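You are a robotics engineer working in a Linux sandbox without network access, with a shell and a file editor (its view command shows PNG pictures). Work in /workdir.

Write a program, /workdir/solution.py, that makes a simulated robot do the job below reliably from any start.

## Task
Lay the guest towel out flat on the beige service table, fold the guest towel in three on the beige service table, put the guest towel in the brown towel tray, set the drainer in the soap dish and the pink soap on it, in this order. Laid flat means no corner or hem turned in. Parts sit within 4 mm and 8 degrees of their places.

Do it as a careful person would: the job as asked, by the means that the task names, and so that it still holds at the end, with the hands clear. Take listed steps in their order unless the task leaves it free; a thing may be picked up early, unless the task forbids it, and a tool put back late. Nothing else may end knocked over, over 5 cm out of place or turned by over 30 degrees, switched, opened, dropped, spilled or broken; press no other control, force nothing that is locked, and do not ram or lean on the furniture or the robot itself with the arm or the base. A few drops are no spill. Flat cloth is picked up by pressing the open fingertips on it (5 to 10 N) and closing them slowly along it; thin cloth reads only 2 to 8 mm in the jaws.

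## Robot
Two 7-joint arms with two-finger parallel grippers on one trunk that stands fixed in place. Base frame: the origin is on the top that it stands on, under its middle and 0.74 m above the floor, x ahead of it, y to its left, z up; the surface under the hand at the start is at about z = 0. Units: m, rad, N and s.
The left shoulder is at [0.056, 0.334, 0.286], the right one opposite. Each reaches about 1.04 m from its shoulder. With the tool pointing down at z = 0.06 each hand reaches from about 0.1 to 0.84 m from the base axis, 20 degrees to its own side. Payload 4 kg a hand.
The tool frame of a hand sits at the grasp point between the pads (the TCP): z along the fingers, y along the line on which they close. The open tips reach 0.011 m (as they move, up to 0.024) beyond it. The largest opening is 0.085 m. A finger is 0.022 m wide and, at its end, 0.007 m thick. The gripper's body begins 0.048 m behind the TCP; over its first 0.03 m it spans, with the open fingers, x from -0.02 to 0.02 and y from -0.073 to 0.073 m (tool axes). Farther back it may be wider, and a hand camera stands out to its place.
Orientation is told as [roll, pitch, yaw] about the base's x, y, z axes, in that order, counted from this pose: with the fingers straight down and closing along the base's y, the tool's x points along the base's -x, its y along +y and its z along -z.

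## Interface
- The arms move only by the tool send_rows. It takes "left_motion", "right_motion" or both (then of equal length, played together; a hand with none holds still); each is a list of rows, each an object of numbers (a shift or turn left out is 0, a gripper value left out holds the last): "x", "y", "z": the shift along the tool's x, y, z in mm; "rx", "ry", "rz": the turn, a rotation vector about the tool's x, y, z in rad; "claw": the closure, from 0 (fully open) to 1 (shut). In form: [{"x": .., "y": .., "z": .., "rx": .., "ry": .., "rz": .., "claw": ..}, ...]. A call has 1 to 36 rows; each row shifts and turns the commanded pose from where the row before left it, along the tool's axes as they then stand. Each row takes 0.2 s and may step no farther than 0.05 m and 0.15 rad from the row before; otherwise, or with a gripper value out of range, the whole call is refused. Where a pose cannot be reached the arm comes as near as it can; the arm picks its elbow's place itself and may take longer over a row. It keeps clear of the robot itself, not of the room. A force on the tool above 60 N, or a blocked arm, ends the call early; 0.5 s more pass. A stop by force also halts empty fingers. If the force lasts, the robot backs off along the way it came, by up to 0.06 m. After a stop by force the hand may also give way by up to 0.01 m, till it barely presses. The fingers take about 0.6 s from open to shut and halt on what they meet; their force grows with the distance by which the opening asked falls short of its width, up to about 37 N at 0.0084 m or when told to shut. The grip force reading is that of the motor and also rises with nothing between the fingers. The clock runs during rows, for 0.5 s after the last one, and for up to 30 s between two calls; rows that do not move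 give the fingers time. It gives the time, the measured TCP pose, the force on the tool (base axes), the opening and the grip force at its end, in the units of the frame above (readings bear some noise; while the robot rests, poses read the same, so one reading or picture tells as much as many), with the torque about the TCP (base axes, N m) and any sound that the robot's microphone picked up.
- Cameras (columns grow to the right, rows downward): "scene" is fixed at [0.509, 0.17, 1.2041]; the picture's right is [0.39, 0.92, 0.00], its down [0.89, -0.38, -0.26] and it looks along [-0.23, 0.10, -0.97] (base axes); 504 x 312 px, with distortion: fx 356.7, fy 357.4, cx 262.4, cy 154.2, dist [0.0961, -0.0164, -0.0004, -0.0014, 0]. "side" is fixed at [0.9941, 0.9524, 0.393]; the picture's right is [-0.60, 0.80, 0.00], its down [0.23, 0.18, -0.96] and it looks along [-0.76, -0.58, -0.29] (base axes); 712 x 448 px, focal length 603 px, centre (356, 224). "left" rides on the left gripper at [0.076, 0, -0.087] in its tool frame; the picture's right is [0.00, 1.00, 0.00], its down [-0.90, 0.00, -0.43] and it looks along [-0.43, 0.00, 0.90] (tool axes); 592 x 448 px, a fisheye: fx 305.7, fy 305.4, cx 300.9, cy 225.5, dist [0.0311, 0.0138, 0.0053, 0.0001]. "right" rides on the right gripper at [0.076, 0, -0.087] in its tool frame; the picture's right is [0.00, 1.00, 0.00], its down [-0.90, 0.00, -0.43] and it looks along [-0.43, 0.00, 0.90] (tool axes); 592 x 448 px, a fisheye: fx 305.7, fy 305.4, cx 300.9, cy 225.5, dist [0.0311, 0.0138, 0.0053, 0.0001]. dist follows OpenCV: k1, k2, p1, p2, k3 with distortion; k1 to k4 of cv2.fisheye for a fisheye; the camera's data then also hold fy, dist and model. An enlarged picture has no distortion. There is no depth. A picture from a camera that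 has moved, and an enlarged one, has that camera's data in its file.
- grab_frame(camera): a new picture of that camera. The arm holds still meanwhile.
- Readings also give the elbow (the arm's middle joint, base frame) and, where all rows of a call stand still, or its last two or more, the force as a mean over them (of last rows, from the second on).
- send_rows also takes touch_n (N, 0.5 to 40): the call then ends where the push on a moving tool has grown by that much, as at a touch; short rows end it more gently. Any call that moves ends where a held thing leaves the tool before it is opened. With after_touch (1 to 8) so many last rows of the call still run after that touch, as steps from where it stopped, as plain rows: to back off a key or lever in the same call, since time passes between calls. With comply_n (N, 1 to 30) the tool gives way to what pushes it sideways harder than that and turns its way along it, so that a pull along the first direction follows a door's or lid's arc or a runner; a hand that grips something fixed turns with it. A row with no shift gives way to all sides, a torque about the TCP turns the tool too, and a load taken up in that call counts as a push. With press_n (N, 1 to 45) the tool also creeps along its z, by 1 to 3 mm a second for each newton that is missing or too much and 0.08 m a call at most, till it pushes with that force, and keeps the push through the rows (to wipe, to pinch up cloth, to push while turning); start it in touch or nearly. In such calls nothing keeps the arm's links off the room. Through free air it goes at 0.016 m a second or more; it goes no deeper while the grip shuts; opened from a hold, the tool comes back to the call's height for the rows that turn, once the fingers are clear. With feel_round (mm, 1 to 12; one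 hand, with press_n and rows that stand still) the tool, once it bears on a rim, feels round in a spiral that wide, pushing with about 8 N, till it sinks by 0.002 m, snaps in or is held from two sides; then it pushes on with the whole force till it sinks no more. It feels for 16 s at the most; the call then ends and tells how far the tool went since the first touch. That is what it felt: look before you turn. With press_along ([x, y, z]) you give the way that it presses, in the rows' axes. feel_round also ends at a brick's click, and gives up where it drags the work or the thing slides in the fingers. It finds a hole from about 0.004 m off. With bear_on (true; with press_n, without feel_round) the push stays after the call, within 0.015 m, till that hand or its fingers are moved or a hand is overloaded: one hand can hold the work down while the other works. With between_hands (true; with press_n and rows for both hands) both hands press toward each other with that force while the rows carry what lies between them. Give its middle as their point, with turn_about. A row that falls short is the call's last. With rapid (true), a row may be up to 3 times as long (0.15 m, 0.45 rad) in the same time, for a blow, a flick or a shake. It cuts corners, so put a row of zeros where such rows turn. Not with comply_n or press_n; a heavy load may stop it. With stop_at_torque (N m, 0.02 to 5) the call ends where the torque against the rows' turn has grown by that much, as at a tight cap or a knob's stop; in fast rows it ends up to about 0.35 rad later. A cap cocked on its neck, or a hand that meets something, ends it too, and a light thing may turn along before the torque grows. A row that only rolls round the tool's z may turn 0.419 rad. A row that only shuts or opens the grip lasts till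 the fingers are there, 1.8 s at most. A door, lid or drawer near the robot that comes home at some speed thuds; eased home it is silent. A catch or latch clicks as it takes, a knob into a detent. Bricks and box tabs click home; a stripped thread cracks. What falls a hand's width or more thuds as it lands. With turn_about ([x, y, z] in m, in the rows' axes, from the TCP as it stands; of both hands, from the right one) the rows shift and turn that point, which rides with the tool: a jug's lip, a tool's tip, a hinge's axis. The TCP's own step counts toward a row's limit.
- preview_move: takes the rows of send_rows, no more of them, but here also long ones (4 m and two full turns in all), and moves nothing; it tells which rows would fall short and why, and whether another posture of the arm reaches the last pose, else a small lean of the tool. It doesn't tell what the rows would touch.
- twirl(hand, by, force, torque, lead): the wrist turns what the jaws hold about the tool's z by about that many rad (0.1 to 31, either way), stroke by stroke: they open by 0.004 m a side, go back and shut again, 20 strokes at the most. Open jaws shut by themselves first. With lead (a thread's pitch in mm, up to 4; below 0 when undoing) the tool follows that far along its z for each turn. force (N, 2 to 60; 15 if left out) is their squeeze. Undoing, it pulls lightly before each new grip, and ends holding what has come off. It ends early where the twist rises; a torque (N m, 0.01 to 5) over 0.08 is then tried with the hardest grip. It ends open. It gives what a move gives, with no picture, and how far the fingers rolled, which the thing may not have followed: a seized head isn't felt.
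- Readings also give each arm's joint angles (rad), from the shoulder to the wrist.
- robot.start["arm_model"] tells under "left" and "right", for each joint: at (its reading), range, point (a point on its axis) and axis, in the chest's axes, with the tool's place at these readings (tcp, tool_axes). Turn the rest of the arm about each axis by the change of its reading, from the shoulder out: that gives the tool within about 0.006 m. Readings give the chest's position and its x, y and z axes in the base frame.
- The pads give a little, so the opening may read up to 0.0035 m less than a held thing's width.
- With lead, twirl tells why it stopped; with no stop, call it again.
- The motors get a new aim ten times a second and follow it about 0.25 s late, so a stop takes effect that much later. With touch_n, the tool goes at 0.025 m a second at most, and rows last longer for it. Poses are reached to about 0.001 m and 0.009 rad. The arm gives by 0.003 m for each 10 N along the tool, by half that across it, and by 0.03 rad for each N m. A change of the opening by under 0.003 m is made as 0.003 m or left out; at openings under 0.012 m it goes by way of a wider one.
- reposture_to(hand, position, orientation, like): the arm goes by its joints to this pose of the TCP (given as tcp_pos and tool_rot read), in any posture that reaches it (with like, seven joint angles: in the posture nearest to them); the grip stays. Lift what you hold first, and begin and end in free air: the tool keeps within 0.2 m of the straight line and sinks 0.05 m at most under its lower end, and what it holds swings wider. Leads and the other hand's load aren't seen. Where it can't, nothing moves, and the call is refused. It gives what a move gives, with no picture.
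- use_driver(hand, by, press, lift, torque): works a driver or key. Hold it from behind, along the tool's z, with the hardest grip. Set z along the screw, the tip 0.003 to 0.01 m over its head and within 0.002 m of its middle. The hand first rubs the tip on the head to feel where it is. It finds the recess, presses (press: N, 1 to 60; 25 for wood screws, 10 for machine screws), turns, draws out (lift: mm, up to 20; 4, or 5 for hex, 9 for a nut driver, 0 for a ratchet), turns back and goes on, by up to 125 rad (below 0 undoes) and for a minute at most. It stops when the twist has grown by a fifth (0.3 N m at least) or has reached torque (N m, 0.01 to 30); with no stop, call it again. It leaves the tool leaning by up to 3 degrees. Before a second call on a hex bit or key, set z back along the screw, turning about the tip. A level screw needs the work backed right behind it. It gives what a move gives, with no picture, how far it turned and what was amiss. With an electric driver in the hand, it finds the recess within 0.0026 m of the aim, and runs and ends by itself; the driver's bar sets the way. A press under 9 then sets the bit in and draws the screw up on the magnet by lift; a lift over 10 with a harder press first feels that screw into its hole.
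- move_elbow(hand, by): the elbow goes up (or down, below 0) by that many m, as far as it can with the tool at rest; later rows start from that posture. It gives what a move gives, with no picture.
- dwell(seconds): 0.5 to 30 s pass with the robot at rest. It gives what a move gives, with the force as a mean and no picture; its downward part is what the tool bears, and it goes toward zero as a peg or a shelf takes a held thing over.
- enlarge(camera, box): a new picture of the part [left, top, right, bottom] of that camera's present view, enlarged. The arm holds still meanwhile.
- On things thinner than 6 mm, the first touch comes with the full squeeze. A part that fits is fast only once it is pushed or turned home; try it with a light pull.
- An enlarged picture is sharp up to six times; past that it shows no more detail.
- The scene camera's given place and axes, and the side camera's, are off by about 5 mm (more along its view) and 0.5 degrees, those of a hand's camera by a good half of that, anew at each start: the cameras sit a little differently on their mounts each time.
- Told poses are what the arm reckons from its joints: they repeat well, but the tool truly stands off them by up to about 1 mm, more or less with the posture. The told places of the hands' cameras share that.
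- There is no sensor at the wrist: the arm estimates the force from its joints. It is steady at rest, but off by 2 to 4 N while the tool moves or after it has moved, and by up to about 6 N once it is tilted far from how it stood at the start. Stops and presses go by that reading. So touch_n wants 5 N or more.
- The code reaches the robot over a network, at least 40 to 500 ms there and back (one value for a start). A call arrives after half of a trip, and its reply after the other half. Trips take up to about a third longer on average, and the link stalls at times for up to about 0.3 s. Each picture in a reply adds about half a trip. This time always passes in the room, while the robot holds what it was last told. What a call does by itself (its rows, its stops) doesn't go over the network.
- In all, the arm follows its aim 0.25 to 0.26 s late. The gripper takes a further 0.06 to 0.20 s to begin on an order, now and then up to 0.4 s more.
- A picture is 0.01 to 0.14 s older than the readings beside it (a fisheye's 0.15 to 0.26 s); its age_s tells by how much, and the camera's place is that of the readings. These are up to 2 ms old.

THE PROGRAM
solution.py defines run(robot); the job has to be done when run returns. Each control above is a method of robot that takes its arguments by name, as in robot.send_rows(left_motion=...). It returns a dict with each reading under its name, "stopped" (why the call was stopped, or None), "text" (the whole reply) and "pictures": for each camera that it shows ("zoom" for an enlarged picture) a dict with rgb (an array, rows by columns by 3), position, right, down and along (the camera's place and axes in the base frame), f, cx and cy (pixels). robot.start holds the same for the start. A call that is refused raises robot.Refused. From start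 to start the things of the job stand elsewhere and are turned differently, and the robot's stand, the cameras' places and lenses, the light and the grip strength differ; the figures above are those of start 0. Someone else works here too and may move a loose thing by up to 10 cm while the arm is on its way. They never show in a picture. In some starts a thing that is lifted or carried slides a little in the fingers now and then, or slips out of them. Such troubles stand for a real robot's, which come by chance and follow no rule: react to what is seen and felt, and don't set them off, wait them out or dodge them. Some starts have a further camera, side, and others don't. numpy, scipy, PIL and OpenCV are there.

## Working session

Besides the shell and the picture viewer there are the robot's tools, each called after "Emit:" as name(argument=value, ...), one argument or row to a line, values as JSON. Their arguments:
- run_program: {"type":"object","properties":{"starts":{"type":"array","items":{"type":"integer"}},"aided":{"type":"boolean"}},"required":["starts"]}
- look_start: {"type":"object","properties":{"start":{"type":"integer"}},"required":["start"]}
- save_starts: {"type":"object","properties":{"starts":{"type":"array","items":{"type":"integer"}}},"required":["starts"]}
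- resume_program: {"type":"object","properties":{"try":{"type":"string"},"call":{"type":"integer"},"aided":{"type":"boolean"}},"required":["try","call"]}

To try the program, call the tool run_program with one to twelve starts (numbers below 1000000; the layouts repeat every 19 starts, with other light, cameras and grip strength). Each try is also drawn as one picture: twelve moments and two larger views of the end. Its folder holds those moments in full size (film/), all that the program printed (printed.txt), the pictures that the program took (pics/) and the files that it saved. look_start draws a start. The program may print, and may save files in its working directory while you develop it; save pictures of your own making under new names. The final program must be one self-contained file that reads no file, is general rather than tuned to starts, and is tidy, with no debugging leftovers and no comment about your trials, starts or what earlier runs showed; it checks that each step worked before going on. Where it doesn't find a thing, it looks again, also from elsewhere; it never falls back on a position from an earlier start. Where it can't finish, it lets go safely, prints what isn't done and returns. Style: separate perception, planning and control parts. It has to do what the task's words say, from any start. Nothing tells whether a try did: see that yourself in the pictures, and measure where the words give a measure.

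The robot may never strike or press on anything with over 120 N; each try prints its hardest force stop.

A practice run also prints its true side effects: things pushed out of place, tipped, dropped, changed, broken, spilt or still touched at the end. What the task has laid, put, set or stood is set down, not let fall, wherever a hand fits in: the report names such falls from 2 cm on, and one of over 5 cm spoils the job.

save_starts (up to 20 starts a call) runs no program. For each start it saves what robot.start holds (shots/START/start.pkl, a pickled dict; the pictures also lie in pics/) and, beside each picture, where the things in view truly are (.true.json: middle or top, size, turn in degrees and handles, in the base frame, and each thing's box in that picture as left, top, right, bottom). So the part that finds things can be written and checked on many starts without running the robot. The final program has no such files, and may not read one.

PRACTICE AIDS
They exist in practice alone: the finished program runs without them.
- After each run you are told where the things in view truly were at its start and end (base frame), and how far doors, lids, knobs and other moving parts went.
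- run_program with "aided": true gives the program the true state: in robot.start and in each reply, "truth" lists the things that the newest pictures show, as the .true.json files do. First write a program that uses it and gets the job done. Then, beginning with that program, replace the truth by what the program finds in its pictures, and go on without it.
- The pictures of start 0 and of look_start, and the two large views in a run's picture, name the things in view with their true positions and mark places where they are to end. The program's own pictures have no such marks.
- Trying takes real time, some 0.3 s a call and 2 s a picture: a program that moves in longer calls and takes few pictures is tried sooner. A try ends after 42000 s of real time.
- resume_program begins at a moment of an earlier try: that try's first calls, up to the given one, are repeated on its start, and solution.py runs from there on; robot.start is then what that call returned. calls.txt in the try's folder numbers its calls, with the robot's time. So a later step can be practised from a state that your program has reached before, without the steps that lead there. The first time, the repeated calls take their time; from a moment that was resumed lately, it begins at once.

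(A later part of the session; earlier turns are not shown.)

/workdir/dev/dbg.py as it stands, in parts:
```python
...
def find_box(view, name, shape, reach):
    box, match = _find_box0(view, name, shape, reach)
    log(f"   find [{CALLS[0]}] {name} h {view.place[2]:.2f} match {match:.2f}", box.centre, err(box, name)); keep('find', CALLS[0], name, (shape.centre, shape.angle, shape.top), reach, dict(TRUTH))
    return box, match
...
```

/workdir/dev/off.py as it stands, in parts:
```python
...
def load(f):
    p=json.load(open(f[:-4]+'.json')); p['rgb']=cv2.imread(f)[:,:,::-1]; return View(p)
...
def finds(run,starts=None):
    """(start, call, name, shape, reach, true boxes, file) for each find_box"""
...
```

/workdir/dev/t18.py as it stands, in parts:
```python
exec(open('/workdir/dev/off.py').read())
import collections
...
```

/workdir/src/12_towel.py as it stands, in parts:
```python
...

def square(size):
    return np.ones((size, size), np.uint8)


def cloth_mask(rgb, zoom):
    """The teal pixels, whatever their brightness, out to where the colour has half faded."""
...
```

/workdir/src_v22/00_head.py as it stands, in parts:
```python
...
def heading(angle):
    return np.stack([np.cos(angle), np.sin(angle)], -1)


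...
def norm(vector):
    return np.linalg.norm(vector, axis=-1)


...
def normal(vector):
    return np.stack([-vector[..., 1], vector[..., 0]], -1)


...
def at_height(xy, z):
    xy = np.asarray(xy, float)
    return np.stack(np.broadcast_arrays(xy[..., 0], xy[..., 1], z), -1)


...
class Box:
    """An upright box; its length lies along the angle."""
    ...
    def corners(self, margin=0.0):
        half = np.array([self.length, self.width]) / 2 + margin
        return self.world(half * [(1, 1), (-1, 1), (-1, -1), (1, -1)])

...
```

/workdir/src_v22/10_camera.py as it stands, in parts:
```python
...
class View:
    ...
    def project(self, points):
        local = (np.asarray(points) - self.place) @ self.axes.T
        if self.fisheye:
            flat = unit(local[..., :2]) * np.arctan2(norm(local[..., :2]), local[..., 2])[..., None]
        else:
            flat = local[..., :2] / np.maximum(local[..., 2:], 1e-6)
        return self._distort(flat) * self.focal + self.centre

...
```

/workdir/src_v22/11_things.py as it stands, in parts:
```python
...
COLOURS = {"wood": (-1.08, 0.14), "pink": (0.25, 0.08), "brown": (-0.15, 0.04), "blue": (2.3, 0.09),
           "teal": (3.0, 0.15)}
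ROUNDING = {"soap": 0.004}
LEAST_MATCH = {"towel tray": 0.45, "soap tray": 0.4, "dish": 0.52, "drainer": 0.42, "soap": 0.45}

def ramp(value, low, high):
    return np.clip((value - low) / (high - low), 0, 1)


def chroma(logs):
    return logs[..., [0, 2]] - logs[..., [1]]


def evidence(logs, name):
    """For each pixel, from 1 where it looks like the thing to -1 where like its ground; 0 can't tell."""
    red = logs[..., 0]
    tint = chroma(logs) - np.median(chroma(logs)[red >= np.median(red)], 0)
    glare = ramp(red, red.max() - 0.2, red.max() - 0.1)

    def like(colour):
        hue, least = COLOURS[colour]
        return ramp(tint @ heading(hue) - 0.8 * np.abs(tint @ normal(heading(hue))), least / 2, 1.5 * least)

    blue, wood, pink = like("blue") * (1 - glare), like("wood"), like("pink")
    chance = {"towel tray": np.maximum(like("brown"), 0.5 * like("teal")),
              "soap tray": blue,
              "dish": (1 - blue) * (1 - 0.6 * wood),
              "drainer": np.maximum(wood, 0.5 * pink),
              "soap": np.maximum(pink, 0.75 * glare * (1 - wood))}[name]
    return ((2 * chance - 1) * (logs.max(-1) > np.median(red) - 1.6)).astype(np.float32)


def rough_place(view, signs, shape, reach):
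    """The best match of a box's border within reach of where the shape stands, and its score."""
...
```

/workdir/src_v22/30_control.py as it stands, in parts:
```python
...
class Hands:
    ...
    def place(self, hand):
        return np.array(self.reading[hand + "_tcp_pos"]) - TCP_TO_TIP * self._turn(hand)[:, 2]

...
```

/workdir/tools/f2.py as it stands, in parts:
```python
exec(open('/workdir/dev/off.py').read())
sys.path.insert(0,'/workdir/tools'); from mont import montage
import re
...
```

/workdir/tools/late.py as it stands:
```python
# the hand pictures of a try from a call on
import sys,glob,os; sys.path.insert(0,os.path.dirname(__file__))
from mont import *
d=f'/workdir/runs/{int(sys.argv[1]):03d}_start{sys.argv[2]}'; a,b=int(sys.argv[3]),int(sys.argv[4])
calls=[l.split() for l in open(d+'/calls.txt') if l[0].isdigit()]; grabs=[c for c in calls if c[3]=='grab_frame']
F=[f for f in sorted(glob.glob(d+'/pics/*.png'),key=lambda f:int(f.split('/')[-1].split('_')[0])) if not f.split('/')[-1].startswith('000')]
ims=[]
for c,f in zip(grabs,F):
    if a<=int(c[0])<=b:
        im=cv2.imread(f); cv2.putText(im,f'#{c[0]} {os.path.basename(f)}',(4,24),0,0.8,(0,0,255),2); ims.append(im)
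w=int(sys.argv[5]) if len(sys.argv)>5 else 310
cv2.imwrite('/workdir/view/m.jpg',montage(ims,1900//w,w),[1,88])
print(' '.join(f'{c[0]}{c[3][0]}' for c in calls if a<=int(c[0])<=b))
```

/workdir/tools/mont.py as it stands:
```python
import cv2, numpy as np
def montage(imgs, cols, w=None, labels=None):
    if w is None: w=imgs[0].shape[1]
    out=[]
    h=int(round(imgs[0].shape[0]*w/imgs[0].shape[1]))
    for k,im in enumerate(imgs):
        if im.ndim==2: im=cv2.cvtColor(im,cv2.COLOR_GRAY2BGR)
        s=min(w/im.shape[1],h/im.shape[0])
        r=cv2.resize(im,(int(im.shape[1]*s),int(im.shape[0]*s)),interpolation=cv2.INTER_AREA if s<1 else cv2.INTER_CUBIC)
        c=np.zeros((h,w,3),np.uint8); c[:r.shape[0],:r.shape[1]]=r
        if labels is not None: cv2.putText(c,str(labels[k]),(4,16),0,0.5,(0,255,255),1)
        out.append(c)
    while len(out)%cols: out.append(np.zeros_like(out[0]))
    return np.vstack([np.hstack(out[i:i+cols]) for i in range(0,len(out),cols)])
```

View /workdir/view/m.jpg

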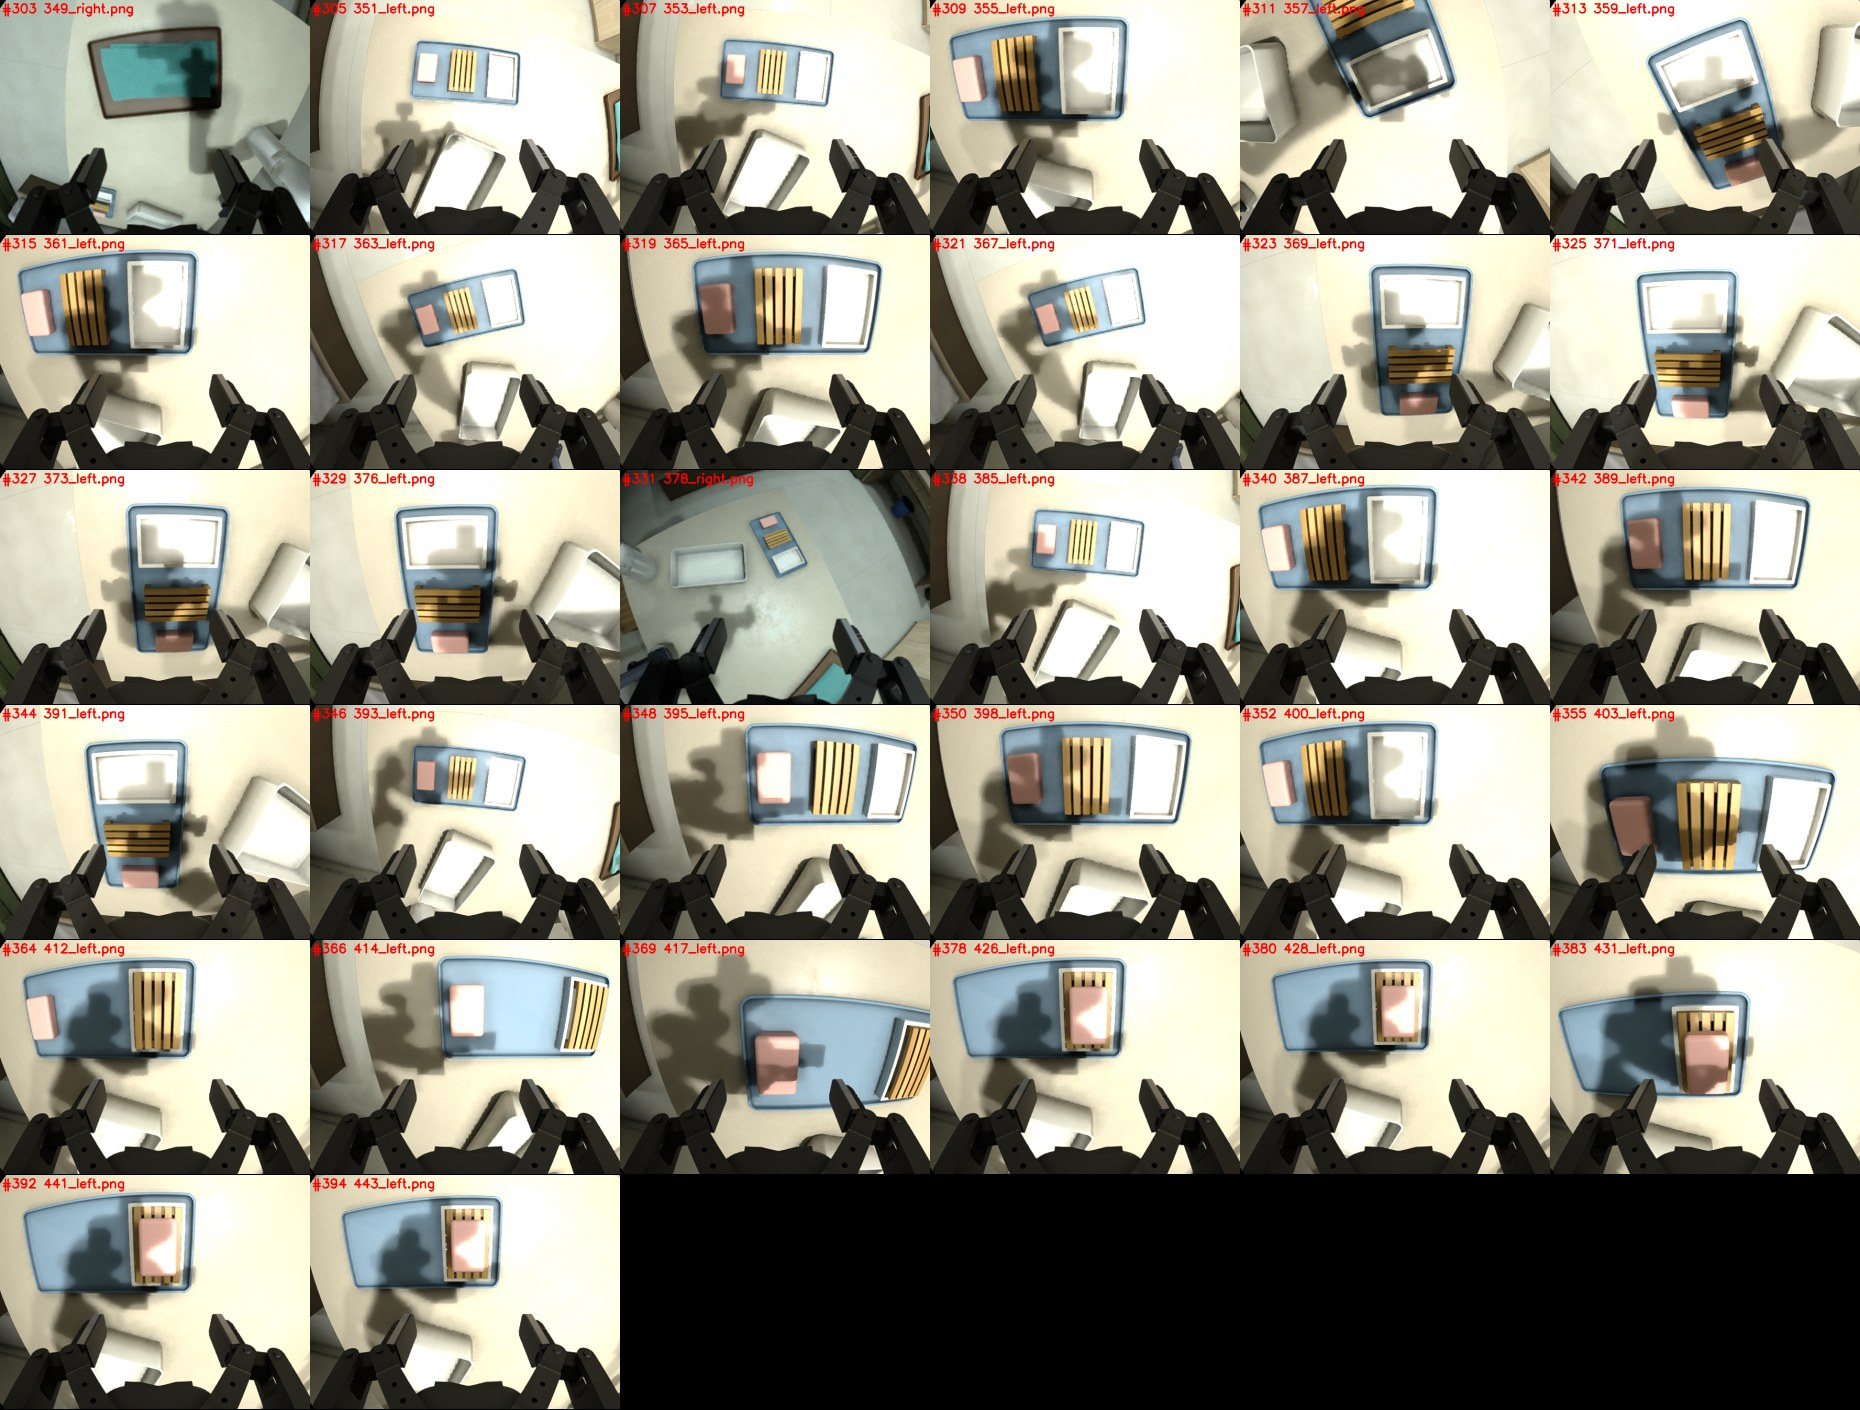

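```bash
cd /workdir; cat > dev/t34.py <<'E'
exec(open('/workdir/dev/off.py').read())
sys.path.insert(0,'/workdir/tools'); from mont import montage
d='/workdir/runs/023_start1013/pics/'
ims=[]
for f,near,reach in (('367',(0.58,0.2),0.12),('369',(0.58,0.12),0.12),('371',(0.58,0.12),0.12),('373',(0.58,0.12),0.12),('391',(0.58,0.12),0.12),('393',(0.58,0.2),0.2),('395',(0.58,0.294),0.12),('414',(0.58,0.294),0.12),('428',(0.58,0.12),0.12)):
    v=load(d+f+'_left.png'); top=0.051 if f=='428' else 0.026
    shape=Box(np.array(near),0.0,0.066,0.042,top)
    b,m=find_box(v,'soap',shape,reach); b2,m2=find_box(v,'soap',replace(shape,centre=np.array([0.58,0.12 if f=='428' else 0.294])),0.01)
    logs=np.log(cv2.GaussianBlur(v.rgb,(0,0),0.8)+6); e=evidence(logs,'soap')
    print(f,b.centre,round(b.angle,2),'%.2f'%m,'rough %.2f'%rough_place(v,e,shape,reach)[1],'| true place',b2.centre,'%.2f'%m2,'rough %.2f'%rough_place(v,e,replace(shape,centre=b2.centre),0.01)[1])
    im=cv2.cvtColor(((e+1)*127).astype(np.uint8),cv2.COLOR_GRAY2BGR); cv2.polylines(im,[v.project(at_height(b.corners(),b.top)).astype(np.int32)],True,(0,0,255),1)
    ims+=[v.rgb[...,::-1].astype(np.uint8).copy(),im]
cv2.imwrite('/workdir/view/m.jpg',montage(ims,6,316),[1,90])
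E
python3 dev/t34.py; cat dev/t18.py
```

```text
367 [0.58  0.294] 0.0 0.52 rough 0.53 | true place [0.58  0.294] 0.52 rough 0.52
369 [0.549 0.119] 1.58 0.51 rough 0.44 | true place [0.581 0.29 ] 0.92 rough 0.63
371 [0.612 0.118] 1.57 0.53 rough 0.45 | true place [0.58  0.291] 0.69 rough 0.39
373 [0.549 0.119] 1.57 0.51 rough 0.43 | true place [0.581 0.29 ] 0.83 rough 0.62
391 [0.559 0.105] 0.01 0.42 rough 0.44 | true place [0.58  0.291] 0.80 rough 0.47
393 [0.58  0.294] -0.0 0.95 rough 0.93 | true place [0.58  0.294] 0.95 rough 0.94
395 [0.581 0.294] -0.01 0.84 rough 0.81 | true place [0.581 0.294] 0.84 rough 0.80
414 [0.582 0.294] -0.0 0.81 rough 0.77 | true place [0.582 0.294] 0.81 rough 0.77
428 [0.579 0.119] 0.0 0.73 rough 0.63 | true place [0.579 0.119] 0.73 rough 0.64
exec(open('/workdir/dev/off.py').read())
import collections
if len(sys.argv)>2: exec(open(sys.argv[2]).read())
E=collections.defaultdict(list); F=collections.defaultdict(list)
for run in eval(sys.argv[1]):
  for it in finds(run): F[run,it[0]].append(it)
for key,L in F.items():
    close=[i for i in L if i[2] in SMALL and load(i[6]).place[2]<0.26 and i[4]>0.021]
    cal=[i for i in close if abs(i[4]-0.03)<1e-6][:2]
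    V=[load(i[6]) for i in cal]; e=camera_error(V,[find_box(v,i[2],i[3],i[4])[0] for v,i in zip(V,cal)])
    out=[]
    for s,c,n,shape,reach,T,f in close:
        if c<=cal[1][1]: continue
        p=json.load(open(f[:-4]+'.json')); p['rgb']=cv2.imread(f)[:,:,::-1]; v=View(p,e)
        b,m=find_box(v,n,shape,reach); d=(b.centre-T[n].centre)*1e3; k=n+(' in' if n!='dish' and norm(T[n].centre-T['dish'].centre)<0.02 else '')
        if k=='drainer in' and norm(T['soap'].centre-T['dish'].centre)<0.02: k='drainer under'
        E[k].append((norm(d),abs(math.degrees(nearest_turn(b.angle-T[n].angle,0))),m)); out.append(f'{k[:2]}{k[-2:]} {d[0]:.1f},{d[1]:.1f} s{b.length/SIZES[n][0]:.2f}')
    print(key,' | '.join(out[:9]))
for k,v in E.items(): v=np.array(v); print(k,len(v),'mean',v.mean(0),'max',v.max(0),'min match',v[:,2].min())
```

View /workdir/view/m.jpg

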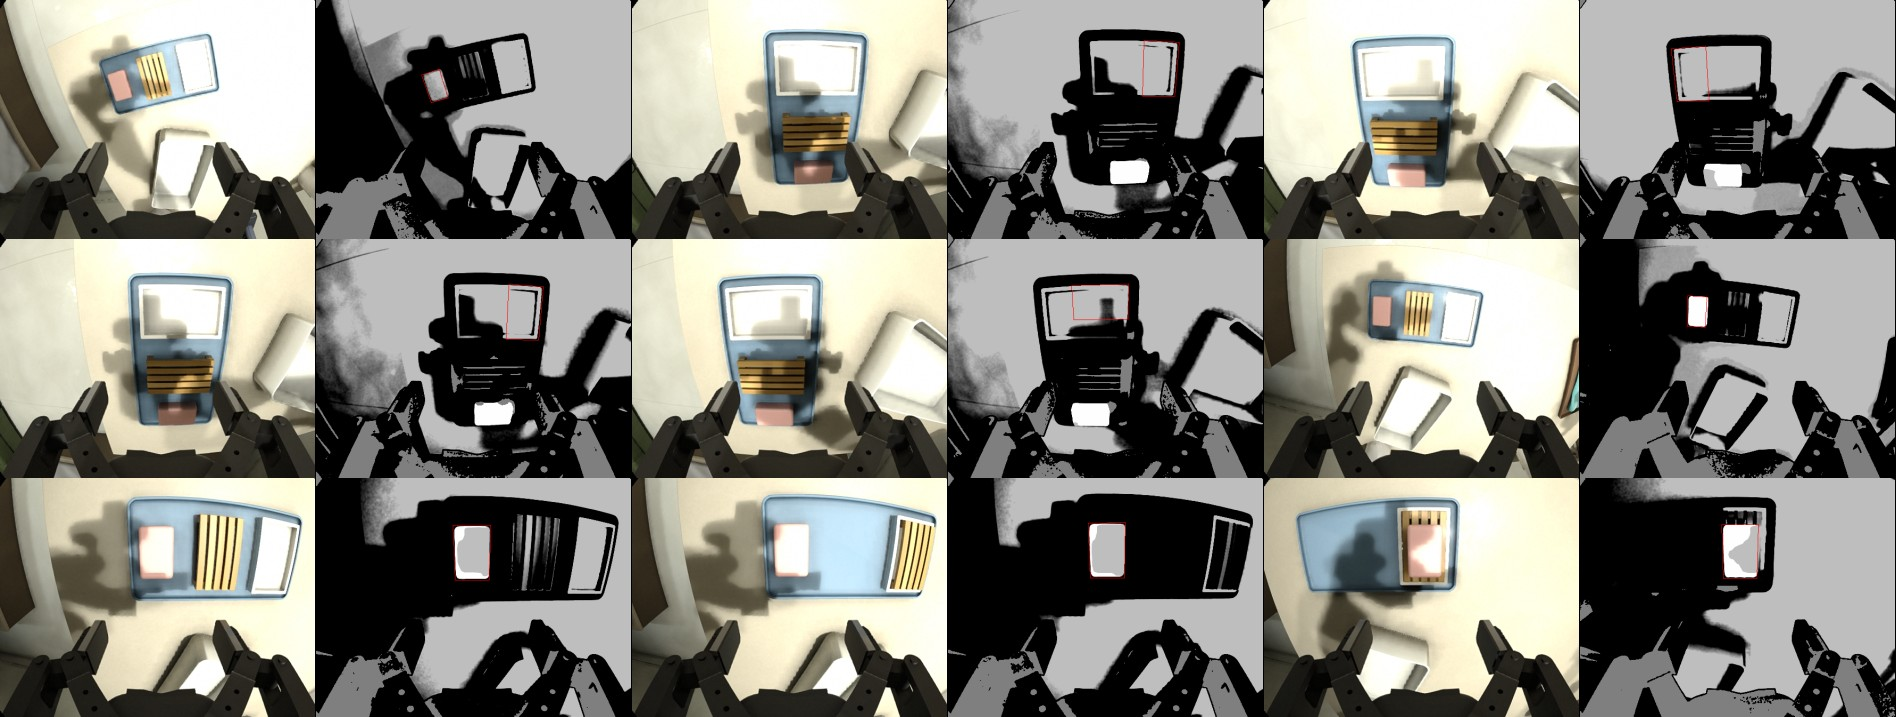

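```bash
cd /workdir; nproc; cat > dev/t35.py <<'E'
exec(open('/workdir/dev/off.py').read())
from multiprocessing import Pool
cv2.setNumThreads(1)
MODE=[0]
def evidence(logs, name):
    red = logs[..., 0]
    glare = ramp(red, red.max() - 0.2, red.max() - 0.1)
    ref=red>=np.median(red)
    if MODE[0]>=4:
        ok=red<red.max()-0.03; ref=ok&(red>=np.median(red[ok]))
    tint = chroma(logs) - np.median(chroma(logs)[ref], 0)
    def like(colour):
        hue, least = COLOURS[colour]
        return ramp(tint @ heading(hue) - 0.8 * np.abs(tint @ normal(heading(hue))), least / 2, 1.5 * least)
    wood, pink = like("wood"), like("pink")
    w={0:0.75,1:0.6,2:0.5}.get(MODE[0])
    if w is None: w=0.5+0.25*cv2.dilate(cv2.erode(pink.astype(np.float32),square(3)),square(81))
    chance=np.maximum(pink, w * glare * (1 - wood))
    return ((2 * chance - 1) * (logs.max(-1) > np.median(red) - 1.6)).astype(np.float32)
jobs=[]
for run in (17,18,20,22):
    for s,c,n,shape,reach,T,f in finds(run):
        if n=='soap' and 'soap' in T and 'dish' in T: jobs.append((run,s,c,T['soap'],T['dish'],f))
d='/workdir/runs/023_start1013/pics/'
for f in '351 353 363 365 367 369 371 373 376 385 391 393 395 414 417 428 431 443'.split():
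    soap=Box(np.array([0.58,0.294]),0,0.066,0.042,0.026) if int(f)<420 else Box(np.array([0.581,0.119]),0,0.066,0.042,0.051)
    jobs.append((23,1013,int(f),soap,Box(np.array([0.58,0.12]),0,0.11,0.07,0.02),d+f+'_left.png'))
def work(j):
    run,s,c,soap,dish,f=j; v=load(f); out=[]
    for MODE[0] in range(5):
        b,m=find_box(v,'soap',soap,0.015); fm=0
        if norm(soap.centre-dish.centre)>0.1: fm=find_box(v,'soap',replace(soap,centre=dish.centre,top=0.026),0.04)[1]
        out.append((m,norm(b.centre-soap.centre)*1e3,fm))
    return run,s,c,v.place[2],norm(soap.centre-dish.centre)<0.02,np.array(out)
with Pool(4) as p: R=p.map(work,jobs)
pickle.dump(R,open('/tmp/t35.pkl','wb'))
A=np.array([r[5] for r in R]); print(len(A))
for k in range(5): print(k,'true low',np.sort(A[:,k,0])[:10].round(2),'false high',np.sort(A[:,k,2])[-8:].round(2),'err mean %.2f'%np.minimum(A[:,k,1],8).mean())
for r in R:
    if r[5][:,0].min()<0.58 or r[5][:,2].max()>0.42: print(r[:3],'h %.2f'%r[3],r[4],r[5][:,0].round(2),r[5][:,1].round(1),r[5][:,2].round(2))
E
OMP_NUM_THREADS=1 timeout 560 python3 dev/t35.py
```

```text
2
262
0 true low [0.31 0.4  0.41 0.42 0.52 0.6  0.63 0.68 0.68 0.69] false high [0.49 0.49 0.5  0.5  0.51 0.51 0.51 0.53] err mean 2.51
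1 true low [0.28 0.31 0.37 0.41 0.5  0.56 0.57 0.58 0.62 0.63] false high [0.39 0.39 0.4  0.4  0.41 0.41 0.41 0.42] err mean 2.51
2 true low [0.2  0.31 0.35 0.41 0.49 0.51 0.53 0.54 0.57 0.59] false high [0.32 0.33 0.33 0.33 0.34 0.34 0.34 0.35] err mean 2.51
3 true low [0.31 0.38 0.4  0.42 0.51 0.59 0.6  0.62 0.67 0.69] false high [0.33 0.33 0.33 0.34 0.34 0.34 0.35 0.39] err mean 2.51
4 true low [0.3  0.41 0.43 0.59 0.6  0.68 0.69 0.7  0.7  0.71] false high [0.32 0.33 0.33 0.33 0.34 0.34 0.34 0.35] err mean 2.51
(18, 39, 188) h 0.21 False [0.88 0.84 0.82 0.88 0.87] [2.1 2.1 2.1 2.1 2.1] [0.47 0.37 0.31 0.31 0.31]
(18, 39, 209) h 0.16 False [0.42 0.41 0.41 0.42 0.43] [3.6 3.6 3.6 3.6 3.5] [ 0.22 -0.09 -0.07 -0.07 -0.07]
(18, 42, 435) h 0.37 False [0.81 0.78 0.77 0.81 0.8 ] [0.4 0.4 0.4 0.4 0.4] [0.42 0.34 0.28 0.28 0.28]
(18, 42, 458) h 0.16 False [0.6  0.56 0.53 0.6  0.6 ] [1.4 1.4 1.4 1.4 1.3] [ 0.29  0.07 -0.   -0.   -0.  ]
(18, 43, 474) h 0.37 False [0.75 0.68 0.64 0.75 0.68] [1.7 1.7 1.7 1.7 1.7] [0.5  0.4  0.33 0.33 0.33]
(18, 44, 177) h 0.22 False [0.97 0.97 0.97 0.97 0.97] [2. 2. 2. 2. 2.] [0.43 0.35 0.29 0.29 0.29]
(18, 46, 303) h 0.22 False [0.96 0.96 0.96 0.96 0.96] [3.3 3.3 3.3 3.3 3.3] [0.45 0.36 0.3  0.3  0.3 ]
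(18, 46, 324) h 0.16 False [0.31 0.31 0.31 0.31 0.3 ] [18.1 18.1 18.1 18.1 18. ] [0. 0. 0. 0. 0.]
(18, 48, 179) h 0.37 False [0.63 0.58 0.54 0.62 0.79] [0.7 0.7 0.7 0.7 0.7] [0.51 0.41 0.34 0.34 0.34]
(20, 51, 303) h 0.24 True [0.41 0.37 0.35 0.38 0.7 ] [2.1 2.1 2.1 2.1 2.1] [0. 0. 0. 0. 0.]
(20, 51, 305) h 0.37 True [0.4  0.28 0.2  0.4  0.41] [7.7 7.7 7.7 7.7 7.7] [0. 0. 0. 0. 0.]
(20, 52, 137) h 0.21 False [0.97 0.97 0.97 0.97 0.97] [2. 2. 2. 2. 2.] [0.45 0.36 0.3  0.3  0.3 ]
(20, 53, 121) h 0.21 False [0.97 0.97 0.97 0.97 0.97] [1.7 1.7 1.7 1.7 1.7] [0.45 0.36 0.3  0.3  0.3 ]
(20, 54, 186) h 0.30 False [0.77 0.77 0.77 0.77 0.76] [2.3 2.3 2.3 2.3 2.3] [0.46 0.37 0.31 0.31 0.31]
(20, 54, 188) h 0.21 False [0.95 0.94 0.94 0.95 0.95] [1.7 1.7 1.7 1.7 1.7] [0.45 0.36 0.3  0.3  0.3 ]
(20, 55, 244) h 0.22 False [0.89 0.86 0.85 0.89 0.89] [2.9 2.9 2.9 2.9 2.9] [0.48 0.39 0.32 0.32 0.32]
(20, 58, 139) h 0.37 False [0.9 0.9 0.9 0.9 0.9] [3.2 3.2 3.2 3.2 3.2] [0.48 0.38 0.32 0.32 0.32]
(20, 58, 141) h 0.21 False [0.95 0.95 0.95 0.95 0.95] [1.7 1.7 1.7 1.7 1.7] [0.44 0.35 0.29 0.29 0.29]
(20, 65, 223) h 0.30 False [0.88 0.87 0.87 0.88 0.88] [1.7 1.7 1.7 1.7 1.7] [0.44 0.36 0.3  0.3  0.3 ]
(22, 63, 242) h 0.21 False [0.96 0.96 0.96 0.96 0.96] [3.7 3.7 3.7 3.7 3.7] [0.44 0.35 0.29 0.29 0.29]
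(22, 64, 147) h 0.37 False [0.86 0.86 0.85 0.86 0.87] [2.7 2.7 2.7 2.7 2.7] [0.43 0.35 0.29 0.29 0.29]
(22, 64, 149) h 0.22 False [0.91 0.88 0.87 0.91 0.91] [2.2 2.2 2.2 2.2 2.2] [0.47 0.38 0.31 0.31 0.31]
(22, 66, 215) h 0.37 False [0.76 0.75 0.75 0.76 0.73] [5.2 5.3 5.2 5.2 5.2] [0.46 0.37 0.31 0.31 0.31]
(22, 69, 289) h 0.37 False [0.81 0.78 0.77 0.81 0.82] [4. 4. 4. 4. 4.] [0.47 0.38 0.31 0.31 0.31]
(22, 69, 291) h 0.21 False [0.9  0.88 0.86 0.9  0.9 ] [3.8 3.8 3.8 3.8 3.8] [0.43 0.35 0.29 0.29 0.29]
(22, 71, 149) h 0.30 False [0.82 0.82 0.82 0.82 0.79] [5.5 5.5 5.5 5.5 5.5] [0.45 0.36 0.3  0.3  0.3 ]
(22, 75, 157) h 0.30 False [0.74 0.74 0.74 0.74 0.74] [0.3 0.3 0.3 0.3 0.4] [0.44 0.35 0.29 0.29 0.29]
(23, 1013, 351) h 0.37 False [0.68 0.57 0.51 0.59 0.59] [1.4 1.4 1.3 1.4 1.3] [0.47 0.37 0.31 0.31 0.31]
(23, 1013, 353) h 0.37 False [0.84 0.78 0.75 0.84 0.81] [0.6 0.6 0.6 0.6 0.6] [0.48 0.39 0.32 0.32 0.32]
(23, 1013, 363) h 0.37 False [0.94 0.94 0.94 0.94 0.93] [0.5 0.5 0.5 0.5 0.4] [0.49 0.39 0.33 0.33 0.33]
(23, 1013, 365) h 0.21 False [0.89 0.89 0.89 0.89 0.87] [1.2 1.2 1.2 1.2 1.2] [0.49 0.39 0.32 0.32 0.32]
(23, 1013, 367) h 0.37 False [0.52 0.5  0.49 0.51 0.93] [0.6 0.6 0.6 0.5 0.6] [0.47 0.38 0.32 0.32 0.32]
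(23, 1013, 369) h 0.22 False [0.92 0.92 0.92 0.92 0.92] [4. 4. 4. 4. 4.] [0.51 0.41 0.34 0.34 0.34]
(23, 1013, 371) h 0.22 False [0.69 0.68 0.67 0.69 0.7 ] [3.5 3.5 3.5 3.5 3.6] [0.53 0.42 0.35 0.35 0.35]
(23, 1013, 373) h 0.22 False [0.83 0.83 0.83 0.83 0.83] [3.9 3.8 3.8 3.9 3.9] [0.51 0.41 0.34 0.34 0.34]
(23, 1013, 376) h 0.22 False [0.73 0.73 0.71 0.73 0.75] [2.5 2.6 2.6 2.5 2.6] [0.42 0.34 0.28 0.28 0.28]
(23, 1013, 385) h 0.37 False [0.68 0.62 0.57 0.67 0.8 ] [0.9 0.9 0.9 0.9 0.9] [0.5  0.4  0.33 0.33 0.33]
(23, 1013, 393) h 0.37 False [0.95 0.95 0.95 0.95 0.92] [0.3 0.3 0.3 0.3 0.3] [0.46 0.37 0.31 0.31 0.31]
```

```bash
cd /workdir; cp -r src src_v23; cp solution.py dev/solution_v23.txt; python3 - <<'E'
p='src/11_things.py'; s=open(p).read()
s=s.replace("""    tint = chroma(logs) - np.median(chroma(logs)[red >= np.median(red)], 0)
""","""    unclipped = red < red.max() - 0.03
    tint = chroma(logs) - np.median(chroma(logs)[unclipped & (red >= np.median(red[unclipped]))], 0)
""")
s=s.replace("""    chance = {"towel tray\"""","""    near_pink = cv2.dilate(cv2.erode(pink, square(3)), square(81))
    chance = {"towel tray\"""")
s=s.replace("np.maximum(pink, 0.75 * glare * (1 - wood))","np.maximum(pink, (0.5 + 0.25 * near_pink) * glare * (1 - wood))")
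s=s.replace('''def chroma(logs):''','''def square(size):
    return np.ones((size, size), np.uint8)


def chroma(logs):''')
open(p,'w').write(s)
p='src/12_towel.py'; s=open(p).read()
s=s.replace('''def square(size):
    return np.ones((size, size), np.uint8)


''','')
open(p,'w').write(s)
E
diff src_v23/11_things.py src/11_things.py
cat > dev/t36.py <<'E'
exec(open('/workdir/dev/off.py').read())
from multiprocessing import Pool
cv2.setNumThreads(1)
OLD={}; exec(''.join(open(f).read() for f in sorted(glob.glob('/workdir/src_v23/*.py'))),OLD.update(__name__='__main__') or OLD)
new=evidence
jobs=[(run,*it) for run in eval(sys.argv[1]) for it in finds(run) if it[2] in it[5]]
def work(j):
    global evidence
    run,s,c,n,shape,reach,T,f=j; v=load(f); out=[]
    clipped=(v.rgb[...,0]>245).mean()
    if clipped<0.01: return None
    for evidence in (OLD['evidence'],new):
        b,m=find_box(v,n,shape,reach); out.append((m,norm(b.centre-T[n].centre)*1e3))
    return run,s,c,n,v.place[2],clipped,np.array(out)
with Pool(2) as p: R=[r for r in p.map(work,jobs) if r]
print(len(jobs),len(R))
for n in LEAST_MATCH:
    A=np.array([r[6] for r in R if r[3]==n and r[4]<1]); print(n,len(A),[(np.sort(A[:,k,0])[:5].round(2),(A[:,k,1]>12).sum(),np.minimum(A[:,k,1],12).mean().round(2)) for k in (0,1)])
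for r in R:
    if abs(r[6][0,1]-r[6][1,1])>1.5 or r[6][1,0]<r[6][0,0]-0.1: print(r[:4],'h %.2f clip %.2f'%r[4:6],r[6].round(2).tolist())
E
OMP_NUM_THREADS=1 timeout 570 python3 dev/t36.py "[18,20,22]"
```

```text
18a19,22
> def square(size):
>     return np.ones((size, size), np.uint8)
> 
> 
26c30,31
<     tint = chroma(logs) - np.median(chroma(logs)[red >= np.median(red)], 0)
---
>     unclipped = red < red.max() - 0.03
>     tint = chroma(logs) - np.median(chroma(logs)[unclipped & (red >= np.median(red[unclipped]))], 0)
33a39
>     near_pink = cv2.dilate(cv2.erode(pink, square(3)), square(81))
38c44
<               "soap": np.maximum(pink, 0.75 * glare * (1 - wood))}[name]
---
>               "soap": np.maximum(pink, (0.5 + 0.25 * near_pink) * glare * (1 - wood))}[name]
876 542
towel tray 29 [(array([0.76, 0.78, 0.78, 0.78, 0.79]), np.int64(0), np.float64(2.93)), (array([0.76, 0.78, 0.78, 0.79, 0.79]), np.int64(0), np.float64(3.2))]
soap tray 51 [(array([0.59, 0.6 , 0.61, 0.63, 0.63]), np.int64(0), np.float64(2.81)), (array([0.59, 0.6 , 0.61, 0.62, 0.64]), np.int64(0), np.float64(2.81))]
dish 148 [(array([0.54, 0.71, 0.71, 0.73, 0.73]), np.int64(0), np.float64(2.74)), (array([0.7 , 0.72, 0.73, 0.74, 0.74]), np.int64(0), np.float64(2.74))]
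drainer 151 [(array([0.58, 0.59, 0.61, 0.61, 0.62]), np.int64(0), np.float64(2.75)), (array([0.57, 0.58, 0.59, 0.6 , 0.61]), np.int64(0), np.float64(2.75))]
soap 123 [(array([-0.22,  0.1 ,  0.4 ,  0.49,  0.64]), np.int64(3), np.float64(3.5)), (array([-0.22,  0.1 ,  0.5 ,  0.68,  0.7 ]), np.int64(3), np.float64(3.5))]
(18, 42, 405, 'towel tray') h 0.44 clip 0.10 [[0.79, 1.23], [0.83, 9.65]]
(18, 43, 492, 'drainer') h 0.22 clip 0.39 [[0.79, 3.68], [0.69, 3.61]]
(20, 51, 287, 'drainer') h 0.22 clip 0.44 [[0.73, 1.67], [0.62, 1.68]]
(22, 66, 233, 'drainer') h 0.22 clip 0.36 [[0.79, 2.33], [0.67, 2.31]]
```

```bash
cd /workdir; python3 tools/late.py 23 1007 141 231 310; grep -n "" runs/022_start75/log.txt | cut -c1-230 | sed -n '/transfer drainer/,$p' | head -30
```

```text
141g 142s 143g 144s 145g 146s 147g 148s 149g 150s 151g 152s 153g 154s 155g 156s 157g 158s 159g 160s 161g 162s 163g 164s 165g 166s 167s 168g 169s 170s 171s 172s 173s 174s 175s 176s 177s 178s 179r 180r 181s 182g 183s 184g 185s 186s 187g 188s 189s 190s 191s 192s 193s 194s 195s 196g 197s 198g 199s 200s 201g 202s 203s 204s 205s 206s 207s 208s 209s 210g 211s 212g 213s 214s 215g 216s 217s 218s 219s 220s 221s 222s 223s 224g 225s 226g 227s 228s 229s 230r 231r
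106:  > transfer drainer {} [163]
107:     grip plan [ 0.579  0.213  0.011  3.145 -0.    -0.     0.073] put [ 0.579  0.118  0.016  3.142 -0.     0.     0.057]
108:   find [166] drainer h 0.15 match 0.86 [0.577 0.215] err mm [-3.145  0.51 ] deg -0.2 top 0.0
109:     gripped 0.0568 41.9 [-0.13   0.346 -0.199]
110:     lower [171] left 0.0091 stopped in row 3 (left hand): the force on the tool changed by as much as was asked; the commanded pose now lies on the row's line, as far along as the tool got [0.1, 1.0, 1.4]
111:LETGO [172] <run_path>.Setback: the drainer did not come to stand in its place {'left': 0.0568, 'right': 0.0848}
112:     release [173] {'left': (0.0568, 41.0)}
113:  STATE {'drainer': (array([ 0., 94.]), 0.0, 0.024), 'soap': (array([ 1., 81.]), 0.0, 0.026)} wall 2957 cpu 28
114:   find [180] drainer h 0.21 match 0.87 [0.578 0.212] err mm [-0.66  -0.751] deg 0.3 top 0.0
115:INSPECT [180] t=391.8 drainer err mm [-0.66  -0.751] deg 0.3 top 0.0 {'left': array([ 0.002, -0.001])}
116:   find [182] dish h 0.21 match 0.81 [0.578 0.119] err mm [-1.079 -0.434] deg 0.1 top 0.0
117:INSPECT [182] t=393.5 dish err mm [-1.079 -0.434] deg 0.1 top 0.0 {'left': array([ 0.002, -0.001])}
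118:  > transfer drainer {} [182]
119:     grip plan [ 0.578  0.212  0.011  3.148 -0.    -0.     0.073] put [ 0.578  0.119  0.016  3.144 -0.     0.     0.057]
120:   find [185] drainer h 0.15 match 0.86 [0.575 0.212] err mm [-3.579 -0.509] deg -0.5 top 0.0
121:     gripped 0.0568 41.8 [-0.239  0.304  0.   ]
122:     lower [190] left 0.0001 stopped in row 5 (left hand): the force on the tool changed by as much as was asked; the commanded pose now lies on the row's line, as far along as the tool got [1.3, 3.5, 1.3]
123:     release [190] {'left': (0.0568, 41.5)}
124:   find [194] drainer h 0.22 match 0.87 [0.579 0.118] err mm [0.109 0.102] deg -0.1 top 0.0
125:INSPECT [194] t=409.9 drainer err mm [0.109 0.102] deg -0.1 top 0.0 {'left': array([ 0.002, -0.001])}
126:   find [196] soap h 0.22 match 0.96 [0.579 0.294] err mm [-0.77   0.481] deg -0.0 top 0.0
127:INSPECT [196] t=412.1 soap err mm [-0.77   0.481] deg -0.0 top 0.0 {'left': array([ 0.002, -0.001])}
128:  > transfer soap {} [196]
129:     grip plan [ 0.579  0.294  0.012  3.141 -0.     0.     0.058] put [0.579 0.118 0.037 3.14  0.    0.    0.042]
130:   find [199] soap h 0.16 match 0.88 [0.578 0.295] err mm [-2.44   1.244] deg -0.2 top 0.0
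131:     gripped 0.042 42.0 [-0.03  -0.358  0.349]
132:     lower [204] left 0.0004 stopped in row 5 (left hand): the force on the tool changed by as much as was asked; the commanded pose now lies on the row's line, as far along as the tool got [-0.5, 1.4, 1.8]
133:     release [204] {'left': (0.042, 41.4)}
134:   find [208] drainer h 0.22 match 0.72 [0.579 0.118] err mm [ 0.059 -0.067] deg -0.1 top 0.0
135:INSPECT [208] t=429.0 drainer err mm [ 0.059 -0.067] deg -0.1 top 0.0 {'left': array([ 0.002, -0.001])}
```

View /workdir/view/m.jpg

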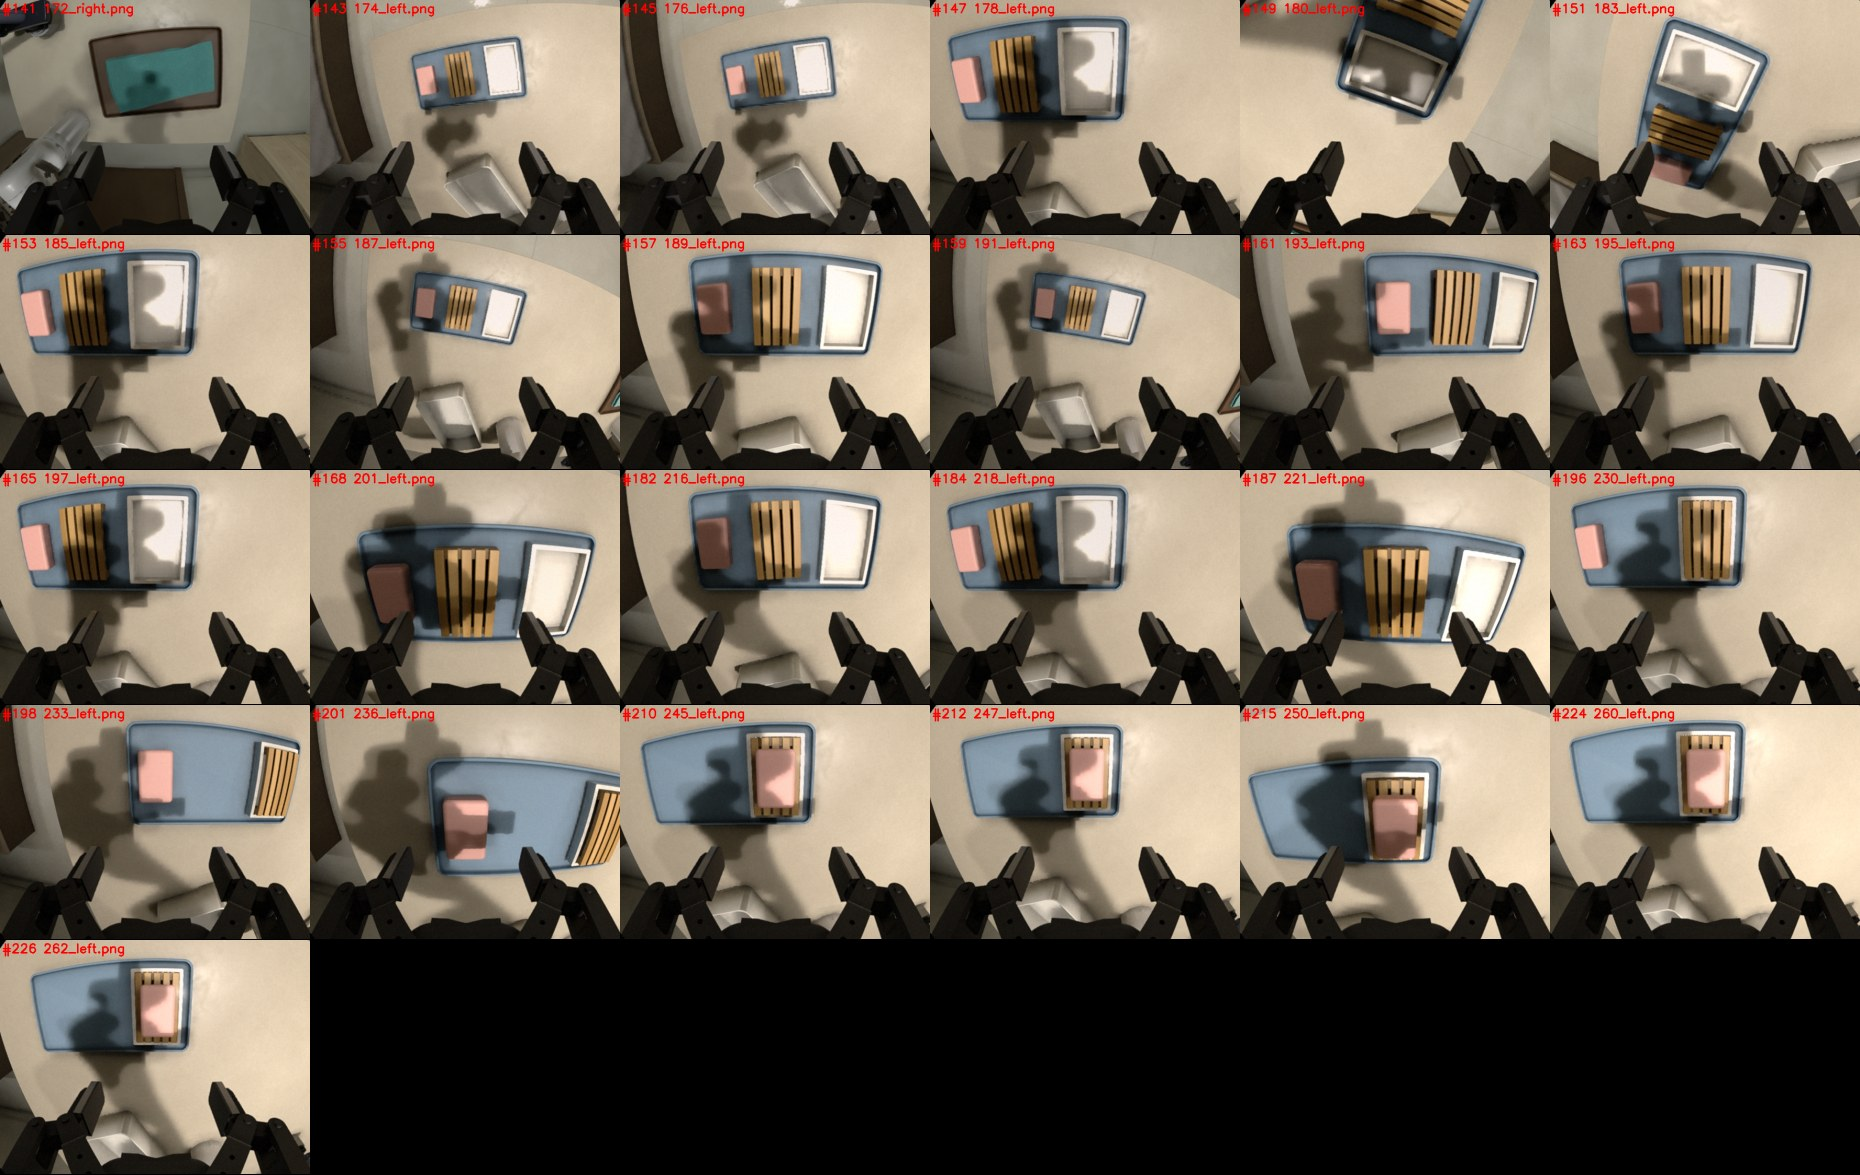

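```bash
cd /workdir; cat > dev/t37.py <<'E'
exec(open('/workdir/dev/off.py').read())
import re
R=[]
for run in (18,20,22):
  for d in sorted(glob.glob(f'/workdir/runs/{run:03d}_*')):
    L=open(d+'/log.txt').read().split('\n')
    st=[l for l in L if 'STATE' in l]; fd=[l for l in L if re.search(r'find \[\d+\] drainer',l)]; fs=[l for l in L if re.search(r'find \[\d+\] dish',l)]
    if not (st and fd and fs): continue
    v=[np.array([float(x) for x in q.split(',')]) for q in re.findall(r'array\(\[(.*?)\]\)',st[-1])]
    e=lambda l: np.array(re.search(r'err mm \[(.*?)\]',l).group(1).split(),float)
    R.append((v[0],v[0]+e(fd[-1])-e(fs[-1]),e(fs[-1]),v[1])); print(run,d[-2:],*[x.round(1) for x in R[-1]])
R=np.array(R); print('rms',np.sqrt((R**2).mean(0)))
print('corr',np.corrcoef(R[:,0].ravel(),R[:,1].ravel())[0,1],'slope',(R[:,0]*R[:,1]).sum()/(R[:,1]**2).sum(), 'corr d,e',np.corrcoef(R[:,0].ravel(),R[:,3].ravel())[0,1])
E
python3 dev/t37.py | tail -42
```

```text
18 38 [ 0. -1.] [0.  0.2] [ 1.2 -0.9] [1. 0.]
18 39 [-1.  0.] [ 0.5 -0.5] [-0.8 -0.5] [2. 0.]
18 41 [ 0. -1.] [ 0.6 -0. ] [ 0.2 -1.4] [-1.  0.]
18 42 [0. 0.] [ 0.7 -0.6] [-0.3 -0.2] [0. 0.]
18 43 [0. 1.] [-0.2  0.1] [0.8 0.6] [0. 0.]
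18 44 [0. 0.] [-0.1 -0.4] [-0.2  0.2] [0. 0.]
18 45 [-1. -2.] [-0.  -0.6] [-1.1 -1. ] [-1.  0.]
18 46 [-1.  0.] [0.2 0.6] [-0.6 -1.6] [1. 0.]
18 47 [1. 1.] [ 1.2 -0.2] [0.6 1.2] [1. 1.]
18 48 [0. 0.] [-0.1 -0.3] [ 0.3 -0.2] [0. 0.]
18 49 [-1.  0.] [-0.2 -0.5] [-0.3 -0.4] [-1. -1.]
20 50 [0. 0.] [ 0.5 -0.2] [-0.3 -0. ] [1. 0.]
20 51 [ 0. -1.] [-0.2 -1.3] [-0.9 -1.1] [ 0. -1.]
20 52 [0. 1.] [1.1 0.3] [-1.   0.1] [-1. -1.]
20 53 [0. 0.] [ 0.8 -0.1] [-0.3 -0.3] [1. 0.]
20 54 [ 0. -1.] [ 0.4 -0.5] [ 0.4 -2. ] [ 1. -1.]
20 55 [0. 0.] [-0.3 -0.4] [-1.5 -0.3] [ 0. -1.]
20 56 [-1. -2.] [ 0.1 -0.5] [ 0.3 -0.3] [0. 2.]
20 57 [-1.  1.] [0.3 1. ] [-1.2 -0.5] [-1.  0.]
20 58 [ 0. -1.] [1.3 0.3] [-1.1 -1.5] [ 0. -1.]
20 59 [-1.  0.] [-0.6  0. ] [-0.5  0.2] [0. 0.]
20 65 [0. 1.] [-1.  -0.4] [0.9 0.5] [-1. -1.]
20 67 [ 0. -1.] [ 0.1 -0.5] [-0.4 -0.7] [1. 0.]
22 60 [-1.  0.] [-0.  -0.3] [-0.4 -0.2] [-2.  1.]
22 61 [ 0. -1.] [ 0.6 -0.9] [-0.8 -0.1] [-1.  1.]
22 62 [0. 0.] [0.3 0. ] [-0.4  0.1] [ 2. -2.]
22 63 [0. 0.] [0.5 0.3] [ 0.1 -0.3] [ 2. -1.]
22 64 [ 0. -1.] [-0.  -1.1] [-0.4 -0.8] [ 0. -1.]
22 66 [1. 0.] [ 0.4 -0.4] [ 0.5 -0.1] [1. 0.]
22 68 [ 0. -1.] [0.2 0. ] [-1. -1.] [1. 0.]
22 69 [0. 0.] [ 0.8 -0.2] [-1.  -1.1] [-1.  0.]
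22 71 [-1. -2.] [-0.1 -0.1] [-1.3 -1.8] [-1.  0.]
22 75 [ 0. -1.] [ 1.1 -0.6] [-1.1 -0.4] [1. 0.]
22 76 [0. 1.] [0.1 0.1] [0.2 0.5] [ 0. -1.]
22 84 [-1.  1.] [-0.7  0.5] [0.1 0.8] [1. 1.]
rms [[0.586 0.91 ]
 [0.574 0.502]
 [0.749 0.832]
 [1.014 0.793]]
corr 0.3803415193338197 slope 0.49506862131568863 corr d,e 0.04324849674506262
```

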